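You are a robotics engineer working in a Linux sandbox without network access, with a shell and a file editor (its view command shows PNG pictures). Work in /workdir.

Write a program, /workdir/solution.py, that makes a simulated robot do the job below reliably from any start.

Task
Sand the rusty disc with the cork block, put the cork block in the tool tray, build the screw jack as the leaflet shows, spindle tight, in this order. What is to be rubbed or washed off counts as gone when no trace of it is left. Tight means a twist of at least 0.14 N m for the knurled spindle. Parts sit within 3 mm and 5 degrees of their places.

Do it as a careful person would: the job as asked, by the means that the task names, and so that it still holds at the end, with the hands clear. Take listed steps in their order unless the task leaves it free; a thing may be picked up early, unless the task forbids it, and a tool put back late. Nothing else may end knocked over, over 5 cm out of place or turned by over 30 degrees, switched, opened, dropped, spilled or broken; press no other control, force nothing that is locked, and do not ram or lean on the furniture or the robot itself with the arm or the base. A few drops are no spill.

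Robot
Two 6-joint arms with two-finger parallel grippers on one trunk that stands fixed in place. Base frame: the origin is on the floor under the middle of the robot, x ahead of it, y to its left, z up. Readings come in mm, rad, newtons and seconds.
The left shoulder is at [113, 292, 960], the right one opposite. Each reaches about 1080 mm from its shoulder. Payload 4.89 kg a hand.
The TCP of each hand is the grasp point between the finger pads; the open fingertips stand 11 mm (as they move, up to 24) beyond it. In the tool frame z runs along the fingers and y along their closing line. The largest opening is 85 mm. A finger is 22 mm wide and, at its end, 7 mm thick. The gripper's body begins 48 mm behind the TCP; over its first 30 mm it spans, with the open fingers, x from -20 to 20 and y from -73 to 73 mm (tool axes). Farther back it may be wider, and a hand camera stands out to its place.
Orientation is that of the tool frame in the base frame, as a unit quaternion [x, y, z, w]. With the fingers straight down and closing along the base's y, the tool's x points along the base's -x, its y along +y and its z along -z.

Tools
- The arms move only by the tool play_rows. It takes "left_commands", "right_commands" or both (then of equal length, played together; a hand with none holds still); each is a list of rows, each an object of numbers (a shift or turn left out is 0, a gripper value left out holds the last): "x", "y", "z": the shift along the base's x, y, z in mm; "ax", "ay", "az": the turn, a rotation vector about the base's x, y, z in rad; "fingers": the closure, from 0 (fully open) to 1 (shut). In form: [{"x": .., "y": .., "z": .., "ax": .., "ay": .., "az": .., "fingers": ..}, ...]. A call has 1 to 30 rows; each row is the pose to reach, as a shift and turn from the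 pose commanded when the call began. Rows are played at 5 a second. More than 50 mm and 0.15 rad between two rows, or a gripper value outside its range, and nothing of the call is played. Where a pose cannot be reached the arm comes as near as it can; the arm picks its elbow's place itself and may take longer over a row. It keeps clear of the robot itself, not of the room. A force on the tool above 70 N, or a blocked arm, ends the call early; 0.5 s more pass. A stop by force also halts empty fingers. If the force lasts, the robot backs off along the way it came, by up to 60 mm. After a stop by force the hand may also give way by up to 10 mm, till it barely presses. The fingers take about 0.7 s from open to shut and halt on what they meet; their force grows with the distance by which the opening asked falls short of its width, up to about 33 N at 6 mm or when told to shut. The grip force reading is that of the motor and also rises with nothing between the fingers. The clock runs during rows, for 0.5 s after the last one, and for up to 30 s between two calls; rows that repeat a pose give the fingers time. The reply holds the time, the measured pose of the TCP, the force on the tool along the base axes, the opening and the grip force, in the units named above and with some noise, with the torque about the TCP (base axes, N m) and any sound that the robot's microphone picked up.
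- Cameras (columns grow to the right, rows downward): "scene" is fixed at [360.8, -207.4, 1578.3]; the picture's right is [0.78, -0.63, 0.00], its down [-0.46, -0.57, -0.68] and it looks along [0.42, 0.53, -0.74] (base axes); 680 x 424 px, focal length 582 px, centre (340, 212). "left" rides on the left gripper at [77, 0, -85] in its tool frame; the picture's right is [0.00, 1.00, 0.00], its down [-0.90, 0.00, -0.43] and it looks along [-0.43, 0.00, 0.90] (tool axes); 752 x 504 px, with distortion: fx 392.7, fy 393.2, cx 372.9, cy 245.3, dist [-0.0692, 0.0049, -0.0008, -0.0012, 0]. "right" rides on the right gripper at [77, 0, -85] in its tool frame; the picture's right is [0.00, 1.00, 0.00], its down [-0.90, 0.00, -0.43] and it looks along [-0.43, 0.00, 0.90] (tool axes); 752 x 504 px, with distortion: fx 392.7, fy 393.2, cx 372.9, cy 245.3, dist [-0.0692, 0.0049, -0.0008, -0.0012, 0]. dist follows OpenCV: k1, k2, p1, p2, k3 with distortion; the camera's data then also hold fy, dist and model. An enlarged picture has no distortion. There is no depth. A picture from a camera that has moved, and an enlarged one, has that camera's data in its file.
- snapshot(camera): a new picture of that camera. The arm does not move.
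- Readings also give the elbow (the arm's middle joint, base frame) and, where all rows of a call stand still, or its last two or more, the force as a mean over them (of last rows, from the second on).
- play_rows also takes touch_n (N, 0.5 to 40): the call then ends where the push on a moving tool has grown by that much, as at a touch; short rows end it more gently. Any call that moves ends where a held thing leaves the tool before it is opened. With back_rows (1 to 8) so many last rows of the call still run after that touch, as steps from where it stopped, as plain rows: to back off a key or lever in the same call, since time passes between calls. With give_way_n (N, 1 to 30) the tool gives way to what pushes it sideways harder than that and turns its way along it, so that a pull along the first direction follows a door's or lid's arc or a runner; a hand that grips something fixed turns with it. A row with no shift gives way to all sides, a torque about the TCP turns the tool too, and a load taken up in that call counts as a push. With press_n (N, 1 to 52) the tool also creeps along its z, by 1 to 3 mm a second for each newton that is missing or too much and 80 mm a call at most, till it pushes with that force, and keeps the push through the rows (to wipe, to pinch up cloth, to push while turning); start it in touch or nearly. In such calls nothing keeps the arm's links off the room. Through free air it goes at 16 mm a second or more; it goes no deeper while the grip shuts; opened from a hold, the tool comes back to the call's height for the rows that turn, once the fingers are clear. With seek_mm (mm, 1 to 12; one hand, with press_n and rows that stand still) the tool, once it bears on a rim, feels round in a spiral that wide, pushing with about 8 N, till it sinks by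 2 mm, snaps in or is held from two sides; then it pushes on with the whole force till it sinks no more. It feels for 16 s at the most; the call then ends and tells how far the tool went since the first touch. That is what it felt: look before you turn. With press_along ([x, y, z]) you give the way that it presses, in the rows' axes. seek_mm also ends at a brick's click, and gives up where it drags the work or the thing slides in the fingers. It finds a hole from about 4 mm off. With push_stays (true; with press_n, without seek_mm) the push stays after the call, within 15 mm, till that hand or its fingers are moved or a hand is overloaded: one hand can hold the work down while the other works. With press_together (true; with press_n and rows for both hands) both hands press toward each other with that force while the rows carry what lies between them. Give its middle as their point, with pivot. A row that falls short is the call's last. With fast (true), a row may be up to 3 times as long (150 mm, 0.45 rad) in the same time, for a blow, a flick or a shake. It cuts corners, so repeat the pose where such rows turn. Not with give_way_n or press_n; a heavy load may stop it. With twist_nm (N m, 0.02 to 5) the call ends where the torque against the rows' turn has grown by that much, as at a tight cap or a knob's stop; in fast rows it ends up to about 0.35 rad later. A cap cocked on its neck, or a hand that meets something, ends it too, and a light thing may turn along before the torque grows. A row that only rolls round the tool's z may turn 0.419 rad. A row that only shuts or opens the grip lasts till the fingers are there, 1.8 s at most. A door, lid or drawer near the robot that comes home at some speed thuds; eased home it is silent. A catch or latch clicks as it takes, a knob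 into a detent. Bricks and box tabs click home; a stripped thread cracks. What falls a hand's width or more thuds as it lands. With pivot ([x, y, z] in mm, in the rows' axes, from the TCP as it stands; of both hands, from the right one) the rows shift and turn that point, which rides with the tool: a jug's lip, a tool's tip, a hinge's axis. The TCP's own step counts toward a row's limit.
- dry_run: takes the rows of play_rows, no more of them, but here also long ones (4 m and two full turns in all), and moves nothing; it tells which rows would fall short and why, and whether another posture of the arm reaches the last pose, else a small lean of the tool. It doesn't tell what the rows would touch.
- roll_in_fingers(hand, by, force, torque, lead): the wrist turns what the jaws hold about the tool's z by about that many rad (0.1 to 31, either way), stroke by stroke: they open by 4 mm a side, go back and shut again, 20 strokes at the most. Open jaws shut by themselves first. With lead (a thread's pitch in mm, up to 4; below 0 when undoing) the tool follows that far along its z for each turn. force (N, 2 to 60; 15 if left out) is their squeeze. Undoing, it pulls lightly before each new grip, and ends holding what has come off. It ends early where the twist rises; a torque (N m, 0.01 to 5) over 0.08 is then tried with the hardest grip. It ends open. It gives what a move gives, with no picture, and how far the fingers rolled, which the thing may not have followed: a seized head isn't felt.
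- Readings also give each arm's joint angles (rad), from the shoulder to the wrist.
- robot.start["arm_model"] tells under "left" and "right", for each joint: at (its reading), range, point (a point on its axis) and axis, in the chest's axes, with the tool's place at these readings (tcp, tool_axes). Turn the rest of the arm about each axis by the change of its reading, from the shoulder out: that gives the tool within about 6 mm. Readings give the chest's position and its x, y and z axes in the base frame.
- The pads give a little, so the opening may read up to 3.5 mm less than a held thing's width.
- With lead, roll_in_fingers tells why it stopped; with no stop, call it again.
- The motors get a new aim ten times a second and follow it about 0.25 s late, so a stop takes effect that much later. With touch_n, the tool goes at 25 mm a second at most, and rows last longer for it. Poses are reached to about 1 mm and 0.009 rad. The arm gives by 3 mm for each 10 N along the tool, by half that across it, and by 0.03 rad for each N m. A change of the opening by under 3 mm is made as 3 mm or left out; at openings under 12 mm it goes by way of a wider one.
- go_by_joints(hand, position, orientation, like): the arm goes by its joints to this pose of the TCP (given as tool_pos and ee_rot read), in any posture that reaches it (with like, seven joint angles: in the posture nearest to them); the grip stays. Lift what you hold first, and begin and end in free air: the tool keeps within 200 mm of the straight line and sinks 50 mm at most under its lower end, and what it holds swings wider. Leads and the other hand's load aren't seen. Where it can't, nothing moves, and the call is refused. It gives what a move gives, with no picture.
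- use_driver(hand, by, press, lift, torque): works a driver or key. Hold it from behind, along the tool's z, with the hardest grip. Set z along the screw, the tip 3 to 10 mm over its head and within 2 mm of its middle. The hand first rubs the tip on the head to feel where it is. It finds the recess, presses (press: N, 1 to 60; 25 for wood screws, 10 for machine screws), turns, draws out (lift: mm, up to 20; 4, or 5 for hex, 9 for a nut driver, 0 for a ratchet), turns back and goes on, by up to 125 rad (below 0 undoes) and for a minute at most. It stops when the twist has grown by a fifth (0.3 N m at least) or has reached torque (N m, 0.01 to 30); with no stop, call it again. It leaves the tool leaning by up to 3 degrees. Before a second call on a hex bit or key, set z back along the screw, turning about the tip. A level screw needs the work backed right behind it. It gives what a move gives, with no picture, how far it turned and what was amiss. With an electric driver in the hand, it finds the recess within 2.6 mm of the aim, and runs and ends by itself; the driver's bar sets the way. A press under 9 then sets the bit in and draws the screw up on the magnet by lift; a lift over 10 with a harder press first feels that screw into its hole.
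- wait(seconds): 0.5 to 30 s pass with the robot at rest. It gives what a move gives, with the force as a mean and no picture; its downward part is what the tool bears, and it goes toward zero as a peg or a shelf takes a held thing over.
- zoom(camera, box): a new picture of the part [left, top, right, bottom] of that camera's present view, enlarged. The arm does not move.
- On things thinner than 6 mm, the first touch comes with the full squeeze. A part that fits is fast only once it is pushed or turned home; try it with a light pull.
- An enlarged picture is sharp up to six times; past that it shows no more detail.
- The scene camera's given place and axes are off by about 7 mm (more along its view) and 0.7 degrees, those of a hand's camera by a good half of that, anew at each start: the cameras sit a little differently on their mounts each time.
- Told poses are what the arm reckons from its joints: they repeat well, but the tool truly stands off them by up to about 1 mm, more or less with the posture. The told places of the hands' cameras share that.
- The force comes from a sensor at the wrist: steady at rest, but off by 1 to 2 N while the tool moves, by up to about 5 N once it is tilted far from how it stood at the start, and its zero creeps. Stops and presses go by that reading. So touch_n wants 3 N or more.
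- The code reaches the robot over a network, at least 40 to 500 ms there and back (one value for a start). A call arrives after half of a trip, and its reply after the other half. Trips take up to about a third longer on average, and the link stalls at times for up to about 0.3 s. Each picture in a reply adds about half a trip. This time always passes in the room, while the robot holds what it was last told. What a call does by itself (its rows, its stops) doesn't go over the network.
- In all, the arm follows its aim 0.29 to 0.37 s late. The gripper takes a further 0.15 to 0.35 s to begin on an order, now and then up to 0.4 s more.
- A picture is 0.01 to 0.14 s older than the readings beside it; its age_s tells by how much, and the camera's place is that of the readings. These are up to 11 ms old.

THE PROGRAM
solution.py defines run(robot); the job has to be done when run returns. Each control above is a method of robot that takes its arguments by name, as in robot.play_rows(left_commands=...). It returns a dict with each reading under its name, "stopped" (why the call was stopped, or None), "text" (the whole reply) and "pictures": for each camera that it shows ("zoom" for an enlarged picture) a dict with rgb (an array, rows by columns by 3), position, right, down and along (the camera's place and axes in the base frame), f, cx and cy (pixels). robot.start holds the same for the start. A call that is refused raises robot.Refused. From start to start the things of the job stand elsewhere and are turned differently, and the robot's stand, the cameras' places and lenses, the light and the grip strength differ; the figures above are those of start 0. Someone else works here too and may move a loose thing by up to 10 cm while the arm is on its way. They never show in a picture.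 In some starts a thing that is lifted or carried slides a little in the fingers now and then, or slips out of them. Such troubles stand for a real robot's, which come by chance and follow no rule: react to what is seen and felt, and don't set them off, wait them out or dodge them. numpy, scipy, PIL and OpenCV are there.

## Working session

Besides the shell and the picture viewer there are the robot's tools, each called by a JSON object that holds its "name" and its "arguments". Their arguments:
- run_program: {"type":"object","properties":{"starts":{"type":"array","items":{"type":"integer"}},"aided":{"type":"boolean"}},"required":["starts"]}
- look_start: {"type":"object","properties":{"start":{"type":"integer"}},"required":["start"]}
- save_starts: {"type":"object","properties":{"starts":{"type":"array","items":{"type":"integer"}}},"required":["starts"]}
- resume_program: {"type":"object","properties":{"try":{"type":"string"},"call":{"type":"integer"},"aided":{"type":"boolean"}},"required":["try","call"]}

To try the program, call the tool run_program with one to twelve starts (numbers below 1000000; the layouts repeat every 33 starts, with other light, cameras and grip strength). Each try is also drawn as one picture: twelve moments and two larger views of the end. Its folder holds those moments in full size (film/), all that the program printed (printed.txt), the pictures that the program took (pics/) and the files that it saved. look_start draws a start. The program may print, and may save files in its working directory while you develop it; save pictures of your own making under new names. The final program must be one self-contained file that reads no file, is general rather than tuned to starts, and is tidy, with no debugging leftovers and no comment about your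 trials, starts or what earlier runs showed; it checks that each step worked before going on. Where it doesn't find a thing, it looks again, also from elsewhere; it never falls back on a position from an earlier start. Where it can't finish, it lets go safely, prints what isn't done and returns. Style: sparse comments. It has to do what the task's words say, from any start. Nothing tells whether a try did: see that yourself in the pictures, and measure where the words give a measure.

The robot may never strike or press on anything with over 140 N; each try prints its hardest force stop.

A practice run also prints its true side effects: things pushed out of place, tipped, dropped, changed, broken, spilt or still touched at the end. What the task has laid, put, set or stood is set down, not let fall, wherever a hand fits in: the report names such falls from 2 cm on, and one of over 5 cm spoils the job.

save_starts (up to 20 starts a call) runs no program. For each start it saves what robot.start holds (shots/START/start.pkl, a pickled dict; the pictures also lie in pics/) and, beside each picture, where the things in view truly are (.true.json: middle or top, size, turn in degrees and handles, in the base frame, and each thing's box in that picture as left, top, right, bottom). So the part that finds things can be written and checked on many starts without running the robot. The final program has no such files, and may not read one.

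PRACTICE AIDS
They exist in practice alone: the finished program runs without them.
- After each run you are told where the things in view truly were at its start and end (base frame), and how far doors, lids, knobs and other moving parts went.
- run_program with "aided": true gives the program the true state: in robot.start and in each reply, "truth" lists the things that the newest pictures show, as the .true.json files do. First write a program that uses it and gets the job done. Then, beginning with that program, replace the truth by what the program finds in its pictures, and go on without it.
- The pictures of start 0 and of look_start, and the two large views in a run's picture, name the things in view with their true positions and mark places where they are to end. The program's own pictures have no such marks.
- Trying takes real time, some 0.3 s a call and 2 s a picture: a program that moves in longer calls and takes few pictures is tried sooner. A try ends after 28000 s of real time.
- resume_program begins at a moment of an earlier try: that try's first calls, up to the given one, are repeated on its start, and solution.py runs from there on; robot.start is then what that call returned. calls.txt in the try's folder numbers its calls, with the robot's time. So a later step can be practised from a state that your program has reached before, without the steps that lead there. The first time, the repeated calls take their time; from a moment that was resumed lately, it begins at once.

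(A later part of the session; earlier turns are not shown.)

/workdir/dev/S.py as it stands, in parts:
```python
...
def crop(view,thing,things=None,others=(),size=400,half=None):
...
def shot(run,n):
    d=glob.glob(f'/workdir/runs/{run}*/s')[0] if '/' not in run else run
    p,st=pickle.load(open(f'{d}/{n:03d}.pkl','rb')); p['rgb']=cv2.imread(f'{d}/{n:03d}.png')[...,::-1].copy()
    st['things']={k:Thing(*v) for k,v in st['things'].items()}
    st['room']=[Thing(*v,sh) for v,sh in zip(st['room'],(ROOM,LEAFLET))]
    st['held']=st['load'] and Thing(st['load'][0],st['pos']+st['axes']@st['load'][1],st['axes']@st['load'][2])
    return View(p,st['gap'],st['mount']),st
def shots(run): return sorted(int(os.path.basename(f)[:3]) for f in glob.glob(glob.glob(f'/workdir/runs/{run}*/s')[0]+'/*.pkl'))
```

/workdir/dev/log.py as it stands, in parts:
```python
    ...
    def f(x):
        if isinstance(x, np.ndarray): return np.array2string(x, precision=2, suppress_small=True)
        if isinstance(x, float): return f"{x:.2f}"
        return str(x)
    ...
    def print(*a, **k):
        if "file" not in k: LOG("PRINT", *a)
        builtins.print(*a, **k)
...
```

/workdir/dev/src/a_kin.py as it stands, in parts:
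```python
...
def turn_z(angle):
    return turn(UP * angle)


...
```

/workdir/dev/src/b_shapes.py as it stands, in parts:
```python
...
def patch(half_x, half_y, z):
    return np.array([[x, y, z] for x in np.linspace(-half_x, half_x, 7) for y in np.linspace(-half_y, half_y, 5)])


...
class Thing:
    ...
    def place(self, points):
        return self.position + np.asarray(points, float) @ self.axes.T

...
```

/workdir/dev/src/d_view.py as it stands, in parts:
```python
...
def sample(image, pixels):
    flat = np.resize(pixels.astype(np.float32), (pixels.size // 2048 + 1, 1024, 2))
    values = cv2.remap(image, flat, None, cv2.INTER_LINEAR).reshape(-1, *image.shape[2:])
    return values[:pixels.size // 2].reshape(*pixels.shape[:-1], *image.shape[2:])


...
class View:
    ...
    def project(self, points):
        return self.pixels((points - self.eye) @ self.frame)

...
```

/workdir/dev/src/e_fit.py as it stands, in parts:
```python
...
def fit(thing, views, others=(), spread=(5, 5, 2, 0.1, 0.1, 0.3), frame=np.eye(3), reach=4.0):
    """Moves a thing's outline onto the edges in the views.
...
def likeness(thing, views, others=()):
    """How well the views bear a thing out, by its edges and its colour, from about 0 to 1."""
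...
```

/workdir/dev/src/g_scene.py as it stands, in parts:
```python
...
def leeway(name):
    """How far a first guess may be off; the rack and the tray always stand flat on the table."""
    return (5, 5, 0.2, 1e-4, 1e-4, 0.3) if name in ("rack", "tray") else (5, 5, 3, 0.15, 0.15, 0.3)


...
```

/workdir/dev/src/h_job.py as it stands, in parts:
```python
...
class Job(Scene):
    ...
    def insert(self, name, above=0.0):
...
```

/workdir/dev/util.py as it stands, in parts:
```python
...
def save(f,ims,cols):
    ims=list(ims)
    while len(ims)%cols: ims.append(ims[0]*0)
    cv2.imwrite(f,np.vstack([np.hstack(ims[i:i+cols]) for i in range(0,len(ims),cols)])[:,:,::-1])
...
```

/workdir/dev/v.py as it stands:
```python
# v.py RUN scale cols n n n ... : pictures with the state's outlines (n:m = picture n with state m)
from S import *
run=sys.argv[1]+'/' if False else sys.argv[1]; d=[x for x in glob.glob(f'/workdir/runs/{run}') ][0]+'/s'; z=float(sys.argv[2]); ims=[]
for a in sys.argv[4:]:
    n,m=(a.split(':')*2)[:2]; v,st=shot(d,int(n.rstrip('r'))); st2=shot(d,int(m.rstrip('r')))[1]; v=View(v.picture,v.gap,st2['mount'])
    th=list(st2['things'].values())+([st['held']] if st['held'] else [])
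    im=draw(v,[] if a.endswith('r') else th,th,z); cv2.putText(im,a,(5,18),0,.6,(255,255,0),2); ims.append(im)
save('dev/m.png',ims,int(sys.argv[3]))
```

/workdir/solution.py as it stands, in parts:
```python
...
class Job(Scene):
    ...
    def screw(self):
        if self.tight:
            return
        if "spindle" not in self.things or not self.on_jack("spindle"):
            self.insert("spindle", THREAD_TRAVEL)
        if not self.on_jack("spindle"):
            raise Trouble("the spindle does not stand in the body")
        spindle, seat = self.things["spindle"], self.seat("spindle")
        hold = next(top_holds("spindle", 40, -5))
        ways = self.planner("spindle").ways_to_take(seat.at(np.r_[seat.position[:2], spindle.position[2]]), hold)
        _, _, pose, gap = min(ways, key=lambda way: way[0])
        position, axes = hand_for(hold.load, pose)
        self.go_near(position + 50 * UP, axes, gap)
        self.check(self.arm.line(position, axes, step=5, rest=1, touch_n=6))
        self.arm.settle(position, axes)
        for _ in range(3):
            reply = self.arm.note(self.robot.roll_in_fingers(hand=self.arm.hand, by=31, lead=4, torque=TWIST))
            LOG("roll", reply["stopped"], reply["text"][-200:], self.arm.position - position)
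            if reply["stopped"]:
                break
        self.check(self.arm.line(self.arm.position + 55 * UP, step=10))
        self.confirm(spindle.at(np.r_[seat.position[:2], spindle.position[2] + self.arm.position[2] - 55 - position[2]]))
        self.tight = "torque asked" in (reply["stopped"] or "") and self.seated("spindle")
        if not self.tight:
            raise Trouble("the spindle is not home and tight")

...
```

```bash
cd /workdir; sed -i 's/LOG("roll", reply\["stopped"\], reply\["text"\]\[-200:\], /LOG("roll", reply["stopped"], reply.get("fingers rolled"), /' dev/src/h_job.py; cut -c1-190 runs/016_start13/log.txt | head -60; for s in 0 1 2 3 8; do echo == $s; grep -h 'body\|pick\|touch\|seek\|seated\|PRINT' runs/016_start$s/log.txt | grep -v found | cut -c1-130; done
```

```text
[26] body 0.81 [870.39 260.54 739.9 ] [-0.76  3.02  2.21  0.34 -0.22  6.16]
[26] holder 0.82 [855.36 125.42 739.44] [-0.76  3.02  2.21  0.34 -0.22  6.16]
[26] leaflet 0.6657162 [59. 48. -0.]
[30] found body [870.4 260.5 739.9] holder [855.4 125.4 739.4] disc [854.6 125.2 762.9] rack [815.3 430.8 740. ] tray [938.5   8.2 739.9] block [753.9 228.6 755.4] saddle [866.3 594.1 754.8]
[30] done find the things
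[32] pick block cost 1.52 gap 64 z [-0.09  0.36 -0.93] at [753.92 228.64 755.4 ] [-0. -0.  1.]
[41] inhand block 0.78 [-1.02 -0.    1.05] [ 0.04 -1.55 -0.16]
[43] inhand block 0.73 [-0.02  0.03  0.04] [ 0.11 -0.25  0.26]
[43] lower block shift [0.06 0.03 0.05] z [ 0.08  0.37 -0.93]
[48] touch [ 0.24  0.   -0.45] [1.  0.5 2.2]
[54] rust [0.14 0.18 0.21 0.23] False
[56] inhand block 0.77 [-0.83 -0.02 -1.65] [-0.03  0.2  -0.25]
[56] lower block shift [-0.1  -0.2  -1.85] z [ 0.08  0.36 -0.93]
[61] touch [ 0.04  0.21 -0.5 ] [0.7 0.8 2.3]
[66] rust [0.14 0.18 0.22 0.23] [-0.01 -0.    0.01  0.02]
[66] done sand the disc
[68] inhand block 0.73 [0.89 0.04 0.68] [0.19 2.23 0.25]
[99] PRINT Trying again: the block slipped out of the fingers
[114] pick block cost 1.52 gap 64 z [ 0.37 -0.05 -0.93] at [799.15 -13.6  757.91] [0. 0. 1.]
[123] inhand block 0.65 [ 0.53 -0.06  0.63] [-0.17  1.17 -0.33]
[125] inhand block 0.70 [-2.05 -0.02  6.89] [-0.04 -0.7   0.08]
[125] lower block shift [-4.02  0.32  5.68] z [ 0.39 -0.02 -0.92]
[130] touch [-0.42  0.23 -3.98] [-0.2 -0.3  0.6]
[192] PRINT Trying again: the block does not lie in the tray
[194] pick block cost 1.52 gap 64 z [ 0.35  0.08 -0.93] at [867.02 416.01 790.89] [ 0.03 -0.08  1.  ]
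[202] PRINT Trying again: the fingers did not close on the block
[257] pick block cost 1.52 gap 64 z [ 0.35  0.08 -0.93] at [851.49 416.09 790.42] [ 0.02 -0.08  1.  ]
[265] PRINT Trying again: the fingers did not close on the block
[325] pick block cost 3.12 gap 64 z [ 0.35  0.08 -0.93] at [851.57 415.94 790.73] [ 0.02 -0.08  1.  ]
[333] PRINT Trying again: the fingers did not close on the block
[408] PRINT Trying again: the block is not to be seen
[410] PRINT Not done: put the block in the tray; screw the spindle in tight; put the ring on the spindle; put the saddle on the spindle; lay the disc in the saddle; check the result
[410] cpu 79.21
== 0
[26] body 0.78 [869.97 259.62 739.25] [ 1.74  0.22 -0.22 -0.94 -3.98 -0.13]
[28] pick spindle cost 0 gap 56 z [ 0.01 -0.02 -1.  ] at [847.94 182.37 758.98] [-0.44  0.9  -0.03]
[44] touch [-0.39  0.32 -2.36] [-0.2 -0.2 -2.2]
[52] pick block cost 0.00 gap 64 z [ 0.  0. -1.] at [764.18 192.55 755.42] [0. 0. 1.]
[68] touch [ 0.28 -0.09 -0.82] [ 0.3 -1.1  0.8]
[81] touch [ 0.07  0.52 -2.34] [-0.2 -0.4  0.9]
[93] touch [ 0.48 -0.07 -2.86] [-0.7 -0.3 -0.6]
[102] pick spindle cost 0.04 gap 56 z [ 0.01 -0.7  -0.71] at [744.32  75.62 758.07] [-0.01  1.    0.01]
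[118] touch [0.69 0.75 0.18] [-0.4  2.  -4. ]
[136] seated? spindle [-0.29  0.06 -0.44] 0.00
[136] seated? ring [ -4.13 165.89 -64.84] 0.00
[138] pick ring cost 0.00 gap 48 z [ 0.  0. -1.] at [866.31 425.71 771.93] [0. 0. 1.]
[154] touch [ 0.36  0.63 -0.69] [ 0.1 -0.1  0.4]
[160] seated? ring [0.08 0.17 0.15] 0.00
[160] seated? saddle [-125.05   63.37 -103.34] 0.00
[162] pick saddle cost 0.00 gap 74 z [ 0.  0. -1.] at [744.11 323.44 753.06] [0. 0. 1.]
[178] touch [-0.02  0.01 -0.23] [-0.6 -0.5 -1.2]
[184] seated? saddle [ 0.26  0.4  -0.52] 0.00
[184] seated? disc [ -16.85 -136.26 -107.69] 0.00
[186] pick disc cost 0.00 gap 66 z [ 0.  0. -1.] at [853.79 124.16 762.73] [0. 0. 1.]
[202] touch [ 0.05 -0.2   0.97] [-0.4 -0.1  1. ]
[208] seated? disc [-0.92  0.23 -0.25] 0.00
== 1
[25] body 0.81 [820.04 310.54 740.89] [-3.01 -1.84  1.25 -0.04 -0.81 -0.73]
[27] pick block cost 0.00 gap 64 z [ 0.  0. -1.] at [658.34 195.54 756.41] [0. 0. 1.]
[40] touch [-0.16  0.12  0.22] [ 0.5 -0.3 -0.4]
[53] touch [ 0.21 -0.21 -1.68] [ 0.8 -0.2  0.7]
[65] touch [-0.2   0.02 -2.81] [0.2 0.  0.1]
[73] pick spindle cost 0 gap 56 z [ 0.02 -0.02 -1.  ] at [848.44 583.9  760.28] [-0.73  0.68 -0.03]
[89] touch [ 0.07 -0.35 -1.25] [ 0.7 -0.7 -1.6]
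[97] pick spindle cost 0.04 gap 56 z [ 0.   -0.7  -0.72] at [785.56 606.13 760.1 ] [-0.    1.    0.02]
[113] touch [0.62 0.22 0.45] [ 0.5 -0.5 -3.6]
[131] seated? spindle [ 0.1  -0.31  0.02] 0.00
[131] seated? ring [-47.82 169.41 -63.98] 0.00
[133] pick ring cost 0.00 gap 48 z [ 0.  0. -1.] at [772.27 480.55 774.2 ] [0. 0. 1.]
[149] touch [-0.09 -0.37  0.26] [ 0.2 -0.5  0.2]
[155] seated? ring [ 0.2  -0.39  0.4 ] 0.00
[155] seated? saddle [ -76.49  -29.68 -103.54] 0.00
[157] pick saddle cost 0.00 gap 74 z [ 0.  0. -1.] at [743.22 280.98 754.35] [0. 0. 1.]
[173] touch [ 0.44 -0.04 -1.08] [ 0.7 -0.7 -1.9]
[179] seated? saddle [-0.8   0.25 -0.07] 0.00
[179] seated? disc [ -14.59 -134.2  -108.79] 0.00
[181] pick disc cost 0.00 gap 66 z [ 0.  0. -1.] at [804.83 176.11 763.64] [0. 0. 1.]
[197] touch [-0.04 -0.02  0.31] [ 0.  -0.7  0.2]
[203] seated? disc [ 0.  -0.8 -0.7] 0.00
[219] seated? saddle [-0.55  0.45 -0.25] 0.00
[219] seated? disc [-0.48 -1.11 -0.65] 0.00
[221] PRINT The job is done.
== 2
[25] body 0.80 [820.3  310.27 739.59] [-2.4   0.23 -3.56 -0.24 -4.9  -1.76]
[27] pick block cost 0.00 gap 64 z [ 0.  0. -1.] at [720.51 289.84 754.9 ] [0. 0. 1.]
[43] touch [ 0.06 -0.06 -0.14] [-0.1 -0.2  0.6]
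[56] touch [ 0.33 -0.51 -0.92] [0.2 0.  0.8]
[68] touch [ 0.04  0.19 -0.92] [ 0.1 -0.8  0.1]
[76] pick spindle cost 0.04 gap 56 z [ 0.6   0.43 -0.68] at [674.56 376.94 758.84] [-0.81 -0.58 -0.03]
[92] touch [ 0.08 -0.79  4.37] [ 1.4 -1.  -2.9]
[93] seek [-0.02 -0.69  1.07] [ 2.3 -0.6 -3.5]
[111] seated? spindle [ 0.18  0.02 -0.03] 0.00
[111] seated? ring [-65.7  175.4  -63.81] 0.00
[113] pick ring cost 0.00 gap 48 z [ 0.  0. -1.] at [754.17 485.65 773.21] [0. 0. 1.]
[129] touch [0.21 0.53 0.34] [ 0.3 -0.3  0.7]
[135] seated? ring [0.49 0.11 0.37] 0.00
[135] seated? saddle [ -19.62   82.91 -103.  ] 0.00
[137] pick saddle cost 0.00 gap 74 z [ 0.  0. -1.] at [800.63 393.35 753.65] [0. 0. 1.]
[153] touch [ 0.62  0.49 13.6 ] [ 0.3  0.1 -2.2]
[154] seek [-0.18  0.29 -0.9 ] [ 0.9 -0.3 -2.3]
[160] seated? saddle [-0.73 -0.08  0.47] 0.00
[160] seated? disc [ -14.72 -134.76 -109.  ] 0.00
[162] pick disc cost 0.00 gap 66 z [ 0.  0. -1.] at [806.16 175.63 762.69] [0. 0. 1.]
[178] touch [0.44 0.01 0.6 ] [0.2 0.1 0.7]
[184] seated? disc [ 0.26 -0.29 -1.7 ] 0.00
== 3
[25] body 0.84 [820.17 309.76 740.03] [ 1.94 -1.54  7.7   1.34 -2.57 -1.2 ]
[31] pick block cost 0.00 gap 64 z [ 0.  0. -1.] at [686.11 197.83 755.39] [0. 0. 1.]
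[47] touch [ 0.14 -0.42  0.45] [-0.2  0.4  0.4]
[60] touch [ 0.14  0.12 -0.18] [ 0.  -0.3  0.9]
[72] touch [ 0.43 -0.23 -0.17] [-0.4 -0.1  1.7]
[81] pick spindle cost 0.50 gap 32 z [-0.3  -0.81 -0.5 ] at [688.2  537.8  759.19] [-0.93  0.38 -0.05]
[97] touch [-0.12  0.02 -1.  ] [-0.1  0.3 -1.9]
[105] pick spindle cost 0.04 gap 56 z [-0.34 -0.61 -0.71] at [680.99 582.87 759.21] [0.48 0.88 0.01]
[121] touch [0.45 0.43 0.46] [ 1.6  2.4 -0.7]
[139] seated? spindle [0.08 0.07 0.42] 0.00
[139] seated? ring [-73.95 158.99 -63.74] 0.00
[141] pick ring cost 0.00 gap 48 z [ 0.  0. -1.] at [746.46 468.63 773.62] [0. 0. 1.]
[157] touch [0.28 0.25 1.11] [-0.2  0.   1.8]
[163] seated? ring [ 0.65  0.37 -0.12] 0.00
[163] seated? saddle [-105.65   50.4  -103.23] 0.00
[165] pick saddle cost 0.00 gap 74 z [ 0.  0. -1.] at [714.47 359.86 753.84] [0. 0. 1.]
[181] touch [ 0.43  0.07 13.85] [-0.3  0.  -2.2]
[182] seek [ 1.13  0.77 -1.05] [-1.  -0.3  1.2]
[188] seated? saddle [ 0.12  0.31 -0.11] 0.00
[188] seated? disc [ -15.78 -134.05 -108.24] 0.00
[190] pick disc cost 0.00 gap 66 z [ 0.  0. -1.] at [805.48 176.01 763.34] [0. 0. 1.]
[206] touch [ 0.25 -0.5  -0.28] [-0.8  0.2  1. ]
[212] seated? disc [-0.08  0.19 -1.01] 0.00
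[228] seated? saddle [0.09 0.29 0.48] 0.00
[228] seated? disc [-0.04 -0.11 -1.61] 0.00
[230] PRINT The job is done.
== 8
[25] body 0.81 [ 869.96 -289.5   740.13] [2.99 1.32 0.16 1.68 3.48 0.7 ]
[31] pick block cost 1.52 gap 64 z [-0.37 -0.06 -0.93] at [ 728.7  -242.24  755.41] [0. 0. 1.]
[47] touch [0.32 0.38 0.99] [-0.8  0.1  0.5]
[60] touch [ 0.33 -0.45 -2.67] [-1.   0.3  0.4]
[72] touch [3.09 0.23 0.75] [-1.  -0.1 -0.7]
[80] pick spindle cost 0.50 gap 32 z [ 0.23  0.12 -0.97] at [ 956.83 -210.47  760.43] [ 0.4  -0.91 -0.02]
[96] touch [ 0.29  0.01 -1.5 ] [ 0.1 -0.4 -2.5]
[105] pick spindle cost 0.30 gap 56 z [ 0.    0.57 -0.82] at [ 827.77 -143.84  759.34] [-0.   -1.    0.02]
[121] touch [ 0.29 -0.52  4.84] [ 1.5 -2.  -2.4]
[122] seek [ 0.19 -0.32  0.64] [ 0.3 -2.2  0.3]
[140] seated? spindle [-0.06  0.07  0.13] 0.00
[140] seated? ring [ 52.79 187.47 -63.91] 0.00
[142] pick ring cost 0.80 gap 48 z [ 0.1   0.17 -0.98] at [ 923.14 -102.21  773.69] [0. 0. 1.]
[158] touch [-0.24 -0.17 -0.16] [-0.5 -0.5  0.7]
[164] seated? ring [-0.22 -0.37  0.36] 0.00
[164] seated? saddle [ 122.71  250.97 -103.85] 0.00
[166] pick saddle cost 2.20 gap 74 z [ 0.45  0.26 -0.85] at [993.13 -38.83 753.34] [0. 0. 1.]
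[182] touch [ 0.58  0.15 13.29] [ 0.9 -0.7 -2.7]
[183] seek [ 1.48 -0.45 -1.61] [ 0.9 -0.9  0.7]
[189] seated? saddle [ 0.19  0.54 -0.52] 0.00
[189] seated? disc [-106.51  -85.34 -107.93] 0.00
[191] pick disc cost 0.00 gap 66 z [ 0.  0. -1.] at [ 764.89 -374.93  763.17] [0. 0. 1.]
[207] touch [0.01 0.34 0.25] [-0.2 -0.5  0.3]
[213] seated? disc [-0.54  0.15 -0.15] 0.00
[229] seated? saddle [0.35 0.1  0.67] 0.00
[229] seated? disc [-0.08  0.47 -1.3 ] 0.00
[231] PRINT The job is done.
```

```bash
cd /workdir && python3 - <<'EOF'
import sys; sys.path.insert(0,'dev')
from S import *
print(shots('016_start13'))
EOF
sed -n '/^\[68\]/,/^\[100\]/p' runs/016_start13/trace.txt | cut -c1-220 | grep -v snapshot | tail -12; python3 dev/v.py 016_start13 0.5 4 12:32 14:32 16:32 68 70 72 74 76 125 134 136 138
```

```text
[3, 5, 7, 9, 11, 13, 15, 18, 20, 22, 24, 26, 28, 30, 32, 41, 43, 54, 56, 66, 68, 70, 72, 74, 76, 78, 80, 82, 84, 86, 88, 90, 92, 94, 96, 98, 102, 104, 106, 108, 110, 112, 114, 123, 125, 134, 136, 138, 140, 142, 144, 146, 149, 151, 153, 155, 157, 159, 161, 163, 165, 167, 169, 171, 173, 175, 177, 179, 181, 183, 185, 188, 190, 192, 194, 206, 208, 210, 212, 214, 216, 218, 220, 222, 224, 226, 228, 230, 232, 234, 236, 238, 240, 242, 244, 246, 248, 251, 253, 255, 257, 269, 271, 273, 275, 277, 279, 282, 284, 286, 288, 290, 292, 294, 296, 298, 300, 302, 304, 306, 308, 310, 312, 314, 316, 319, 321, 323, 325, 337, 339, 341, 343, 345, 347, 349, 351, 353, 355, 357, 359, 361, 363, 365, 367, 369, 371, 373, 375, 377, 379, 381, 383, 386, 388, 390, 392, 394, 396, 398, 400, 402, 404, 406, 408, 410]
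[81] play_rows {'left_commands': 20} cpu 28 202.2 [915.2, 16.2, 836.3] [-0.3, -0.2, -1.2] [0.0, -0.07, 0.01] 48.0 
[83] play_rows {'left_commands': 14} cpu 29 206.9 [687.3, 198.7, 924.2] [0.0, 0.3, -0.4] [-0.04, 0.01, 0.0] 48.0 
[85] play_rows {'left_commands': 9} cpu 29 210.5 [916.2, 23.4, 836.2] [-0.6, -0.2, -1.0] [0.01, -0.1, 0.02] 48.0 
[87] play_rows {'left_commands': 20} cpu 29 215.8 [915.4, 23.7, 835.8] [-0.6, -0.4, -1.0] [0.04, -0.11, 0.02] 48.0 
[89] play_rows {'left_commands': 12} cpu 30 220.1 [685.8, 348.3, 923.7] [0.2, 0.0, -0.4] [0.01, 0.03, 0.0] 48.0 
[91] play_rows {'left_commands': 12} cpu 30 224.2 [913.1, 21.5, 836.4] [-0.7, -0.2, -0.7] [0.02, -0.09, 0.02] 48.0 
[93] play_rows {'left_commands': 19} cpu 31 229.4 [913.4, 21.8, 836.3] [-0.5, -0.6, -0.9] [0.07, -0.08, 0.02] 48.0 
[95] play_rows {'left_commands': 15} cpu 31 234.3 [685.4, 512.6, 923.8] [0.0, 0.2, -0.6] [-0.03, 0.0, 0.0] 48.0 
[97] play_rows {'left_commands': 5} cpu 32 237.1 [686.5, 659.3, 924.3] [0.0, 0.2, -0.6] [-0.03, -0.02, 0.0] 48.0 
[99] play_rows {'left_commands': 19} cpu 32 242.3 [817.9, 63.0, 921.4] [-0.3, -0.2, -0.6] [0.0, -0.05, 0.0] 0.0 ['stopped in row 18 (left hand): the held thing left the tool; the commanded pose is now the measured one']
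[99] PRINT Trying again: the block slipped out of the fingers
[100] play_rows {'left_commands': 4} cpu 32 244.4 [817.8, 63.1, 921.3] [-0.5, 0.2, -0.7] [-0.04, -0.09, 0.0] 20.0 Traceback (most recent call last):
  File "/workdir/dev/v.py", line 5, in <module>
    n,m=(a.split(':')*2)[:2]; v,st=shot(d,int(n.rstrip('r'))); st2=shot(d,int(m.rstrip('r')))[1]; v=View(v.picture,v.gap,st2['mount'])
                                   ~~~~^^^^^^^^^^^^^^^^^^^^^^
  File "/workdir/dev/S.py", line 38, in shot
    p,st=pickle.load(open(f'{d}/{n:03d}.pkl','rb')); p['rgb']=cv2.imread(f'{d}/{n:03d}.png')[...,::-1].copy()
                     ~~~~^^^^^^^^^^^^^^^^^^^^^^^^^
FileNotFoundError: [Errno 2] No such file or directory: '/workdir/runs/016_start13/s/012.pkl'
```

```bash
cd /workdir && python3 dev/v.py 016_start13 0.5 4 11:32 13:32 15:32 68 70 72 74 76 125 134 136 138
```

```text
(no output)
```

View /workdir/dev/m.png

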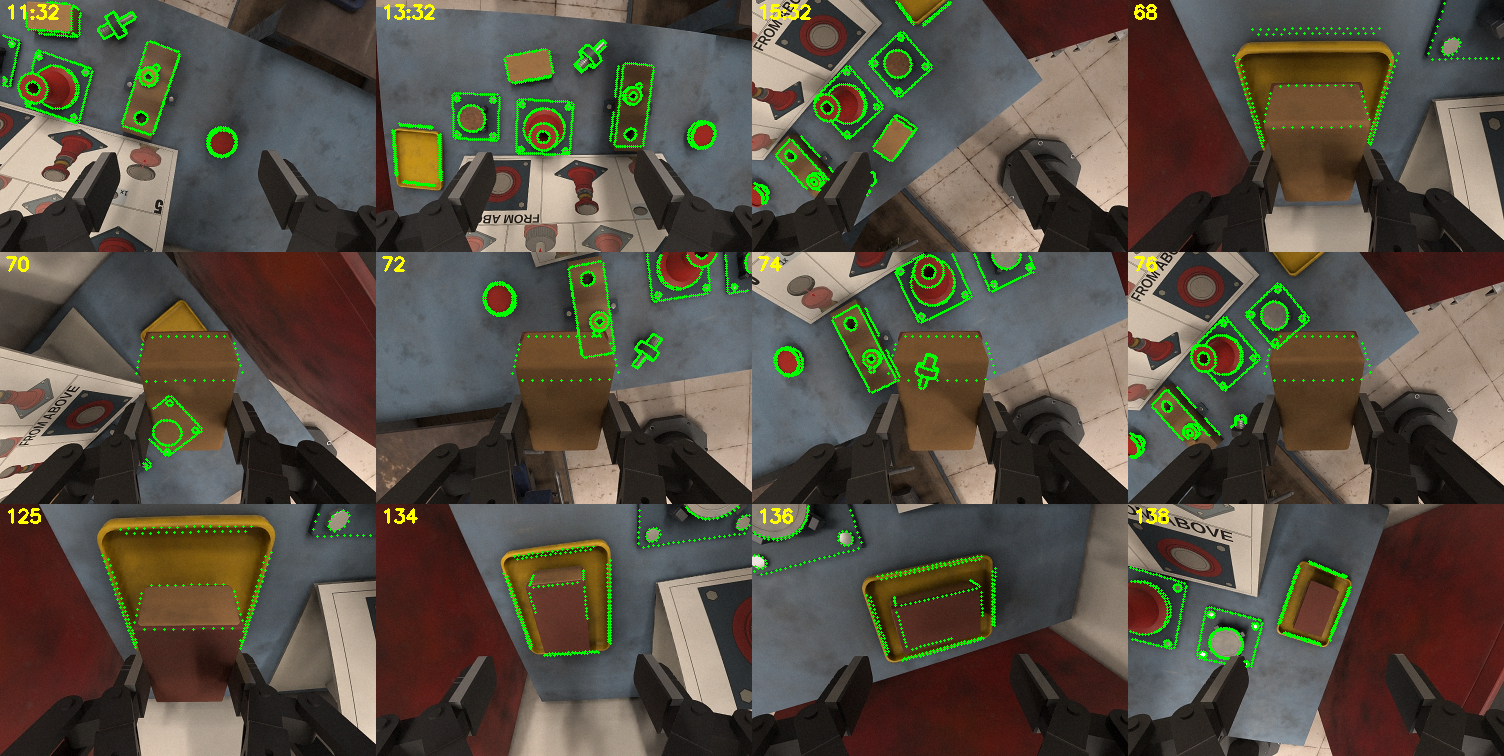

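```bash
cd /workdir && python3 - <<'EOF'
import sys; sys.path.insert(0,'dev')
from S import *
ims=[]
for n in (102,104,106,112,114,134,136,138):
    v,st=shot('/workdir/runs/016_start13/s',n); 
    b=shot('/workdir/runs/016_start13/s',114)[1]['things']['block'] if n<120 else Thing('block',[947,7,760],turn_z(0))
    P=v.project(b.place(patch(25,12,16))); print(n,sample(v.chroma,P).mean(0),sample(v.chroma,P).std(0),sample(v.tone,P).mean(0),likeness(b,[v]))
    ims.append(crop(v,b,[],half=90,size=370))
save('dev/m.png',ims,4)
for r in ('016_start0','016_start2'):
    ns=shots(r); print(r,ns[-6:])
    d=f'/workdir/runs/{r}/s'; V=[shot(d,n)[0] for n in ns[-2:]]; st=shot(d,ns[-1])[1]
    for k in ('saddle','disc'):
        t=st['things'][k]; o=[x for x in st['things'].values() if x is not t]; f=fit(t,V,o,leeway(k)); print(k,likeness(t,V,o),likeness(f,V,o),f.position-t.position,f.axis)
EOF
```

```text
102 [0.44 0.16] [0.14 0.04] [4.66 4.23 4.07] 0.5105672489826777
104 [0.14 0.08] [0.15 0.06] [3.   2.86 2.79] 0.0924781805215672
106 [0.04 0.01] [0.13 0.05] [0.41 0.37 0.35] 0.34553487736779454
112 [0.5  0.18] [0.02 0.02] [4.6  4.1  3.93] 0.47819198572633775
114 [0.5  0.18] [0.02 0.01] [4.61 4.1  3.92] 0.29636169578461685
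134 [0.49 0.18] [0.02 0.01] [4.69 4.19 4.01] 0.37730572864820455
136 [0.5  0.18] [0.02 0.01] [4.48 3.98 3.81] 0.41004250312467194
138 [0.5  0.18] [0.02 0.01] [4.77 4.28 4.1 ] 0.47695850968762593
016_start0 [210, 212, 214, 216, 218, 220]
saddle 0.5252939666329541 0.5630283198482058 [-0.47 -0.32  1.17] [0.04 0.01 1.  ]
disc 0.9769845164669556 0.9786395657576613 [ 0.05 -0.62  0.08] [-0.05 -0.01  1.  ]
016_start2 [186, 188, 190, 192, 194, 196]
saddle 0.6270801514525208 0.6390577958984965 [ 0.34 -0.16 -0.36] [-0.    0.01  1.  ]
disc 0.9468866100138899 0.9473883317914792 [-0.02  0.1  -0.2 ] [-0.02  0.01  1.  ]
```

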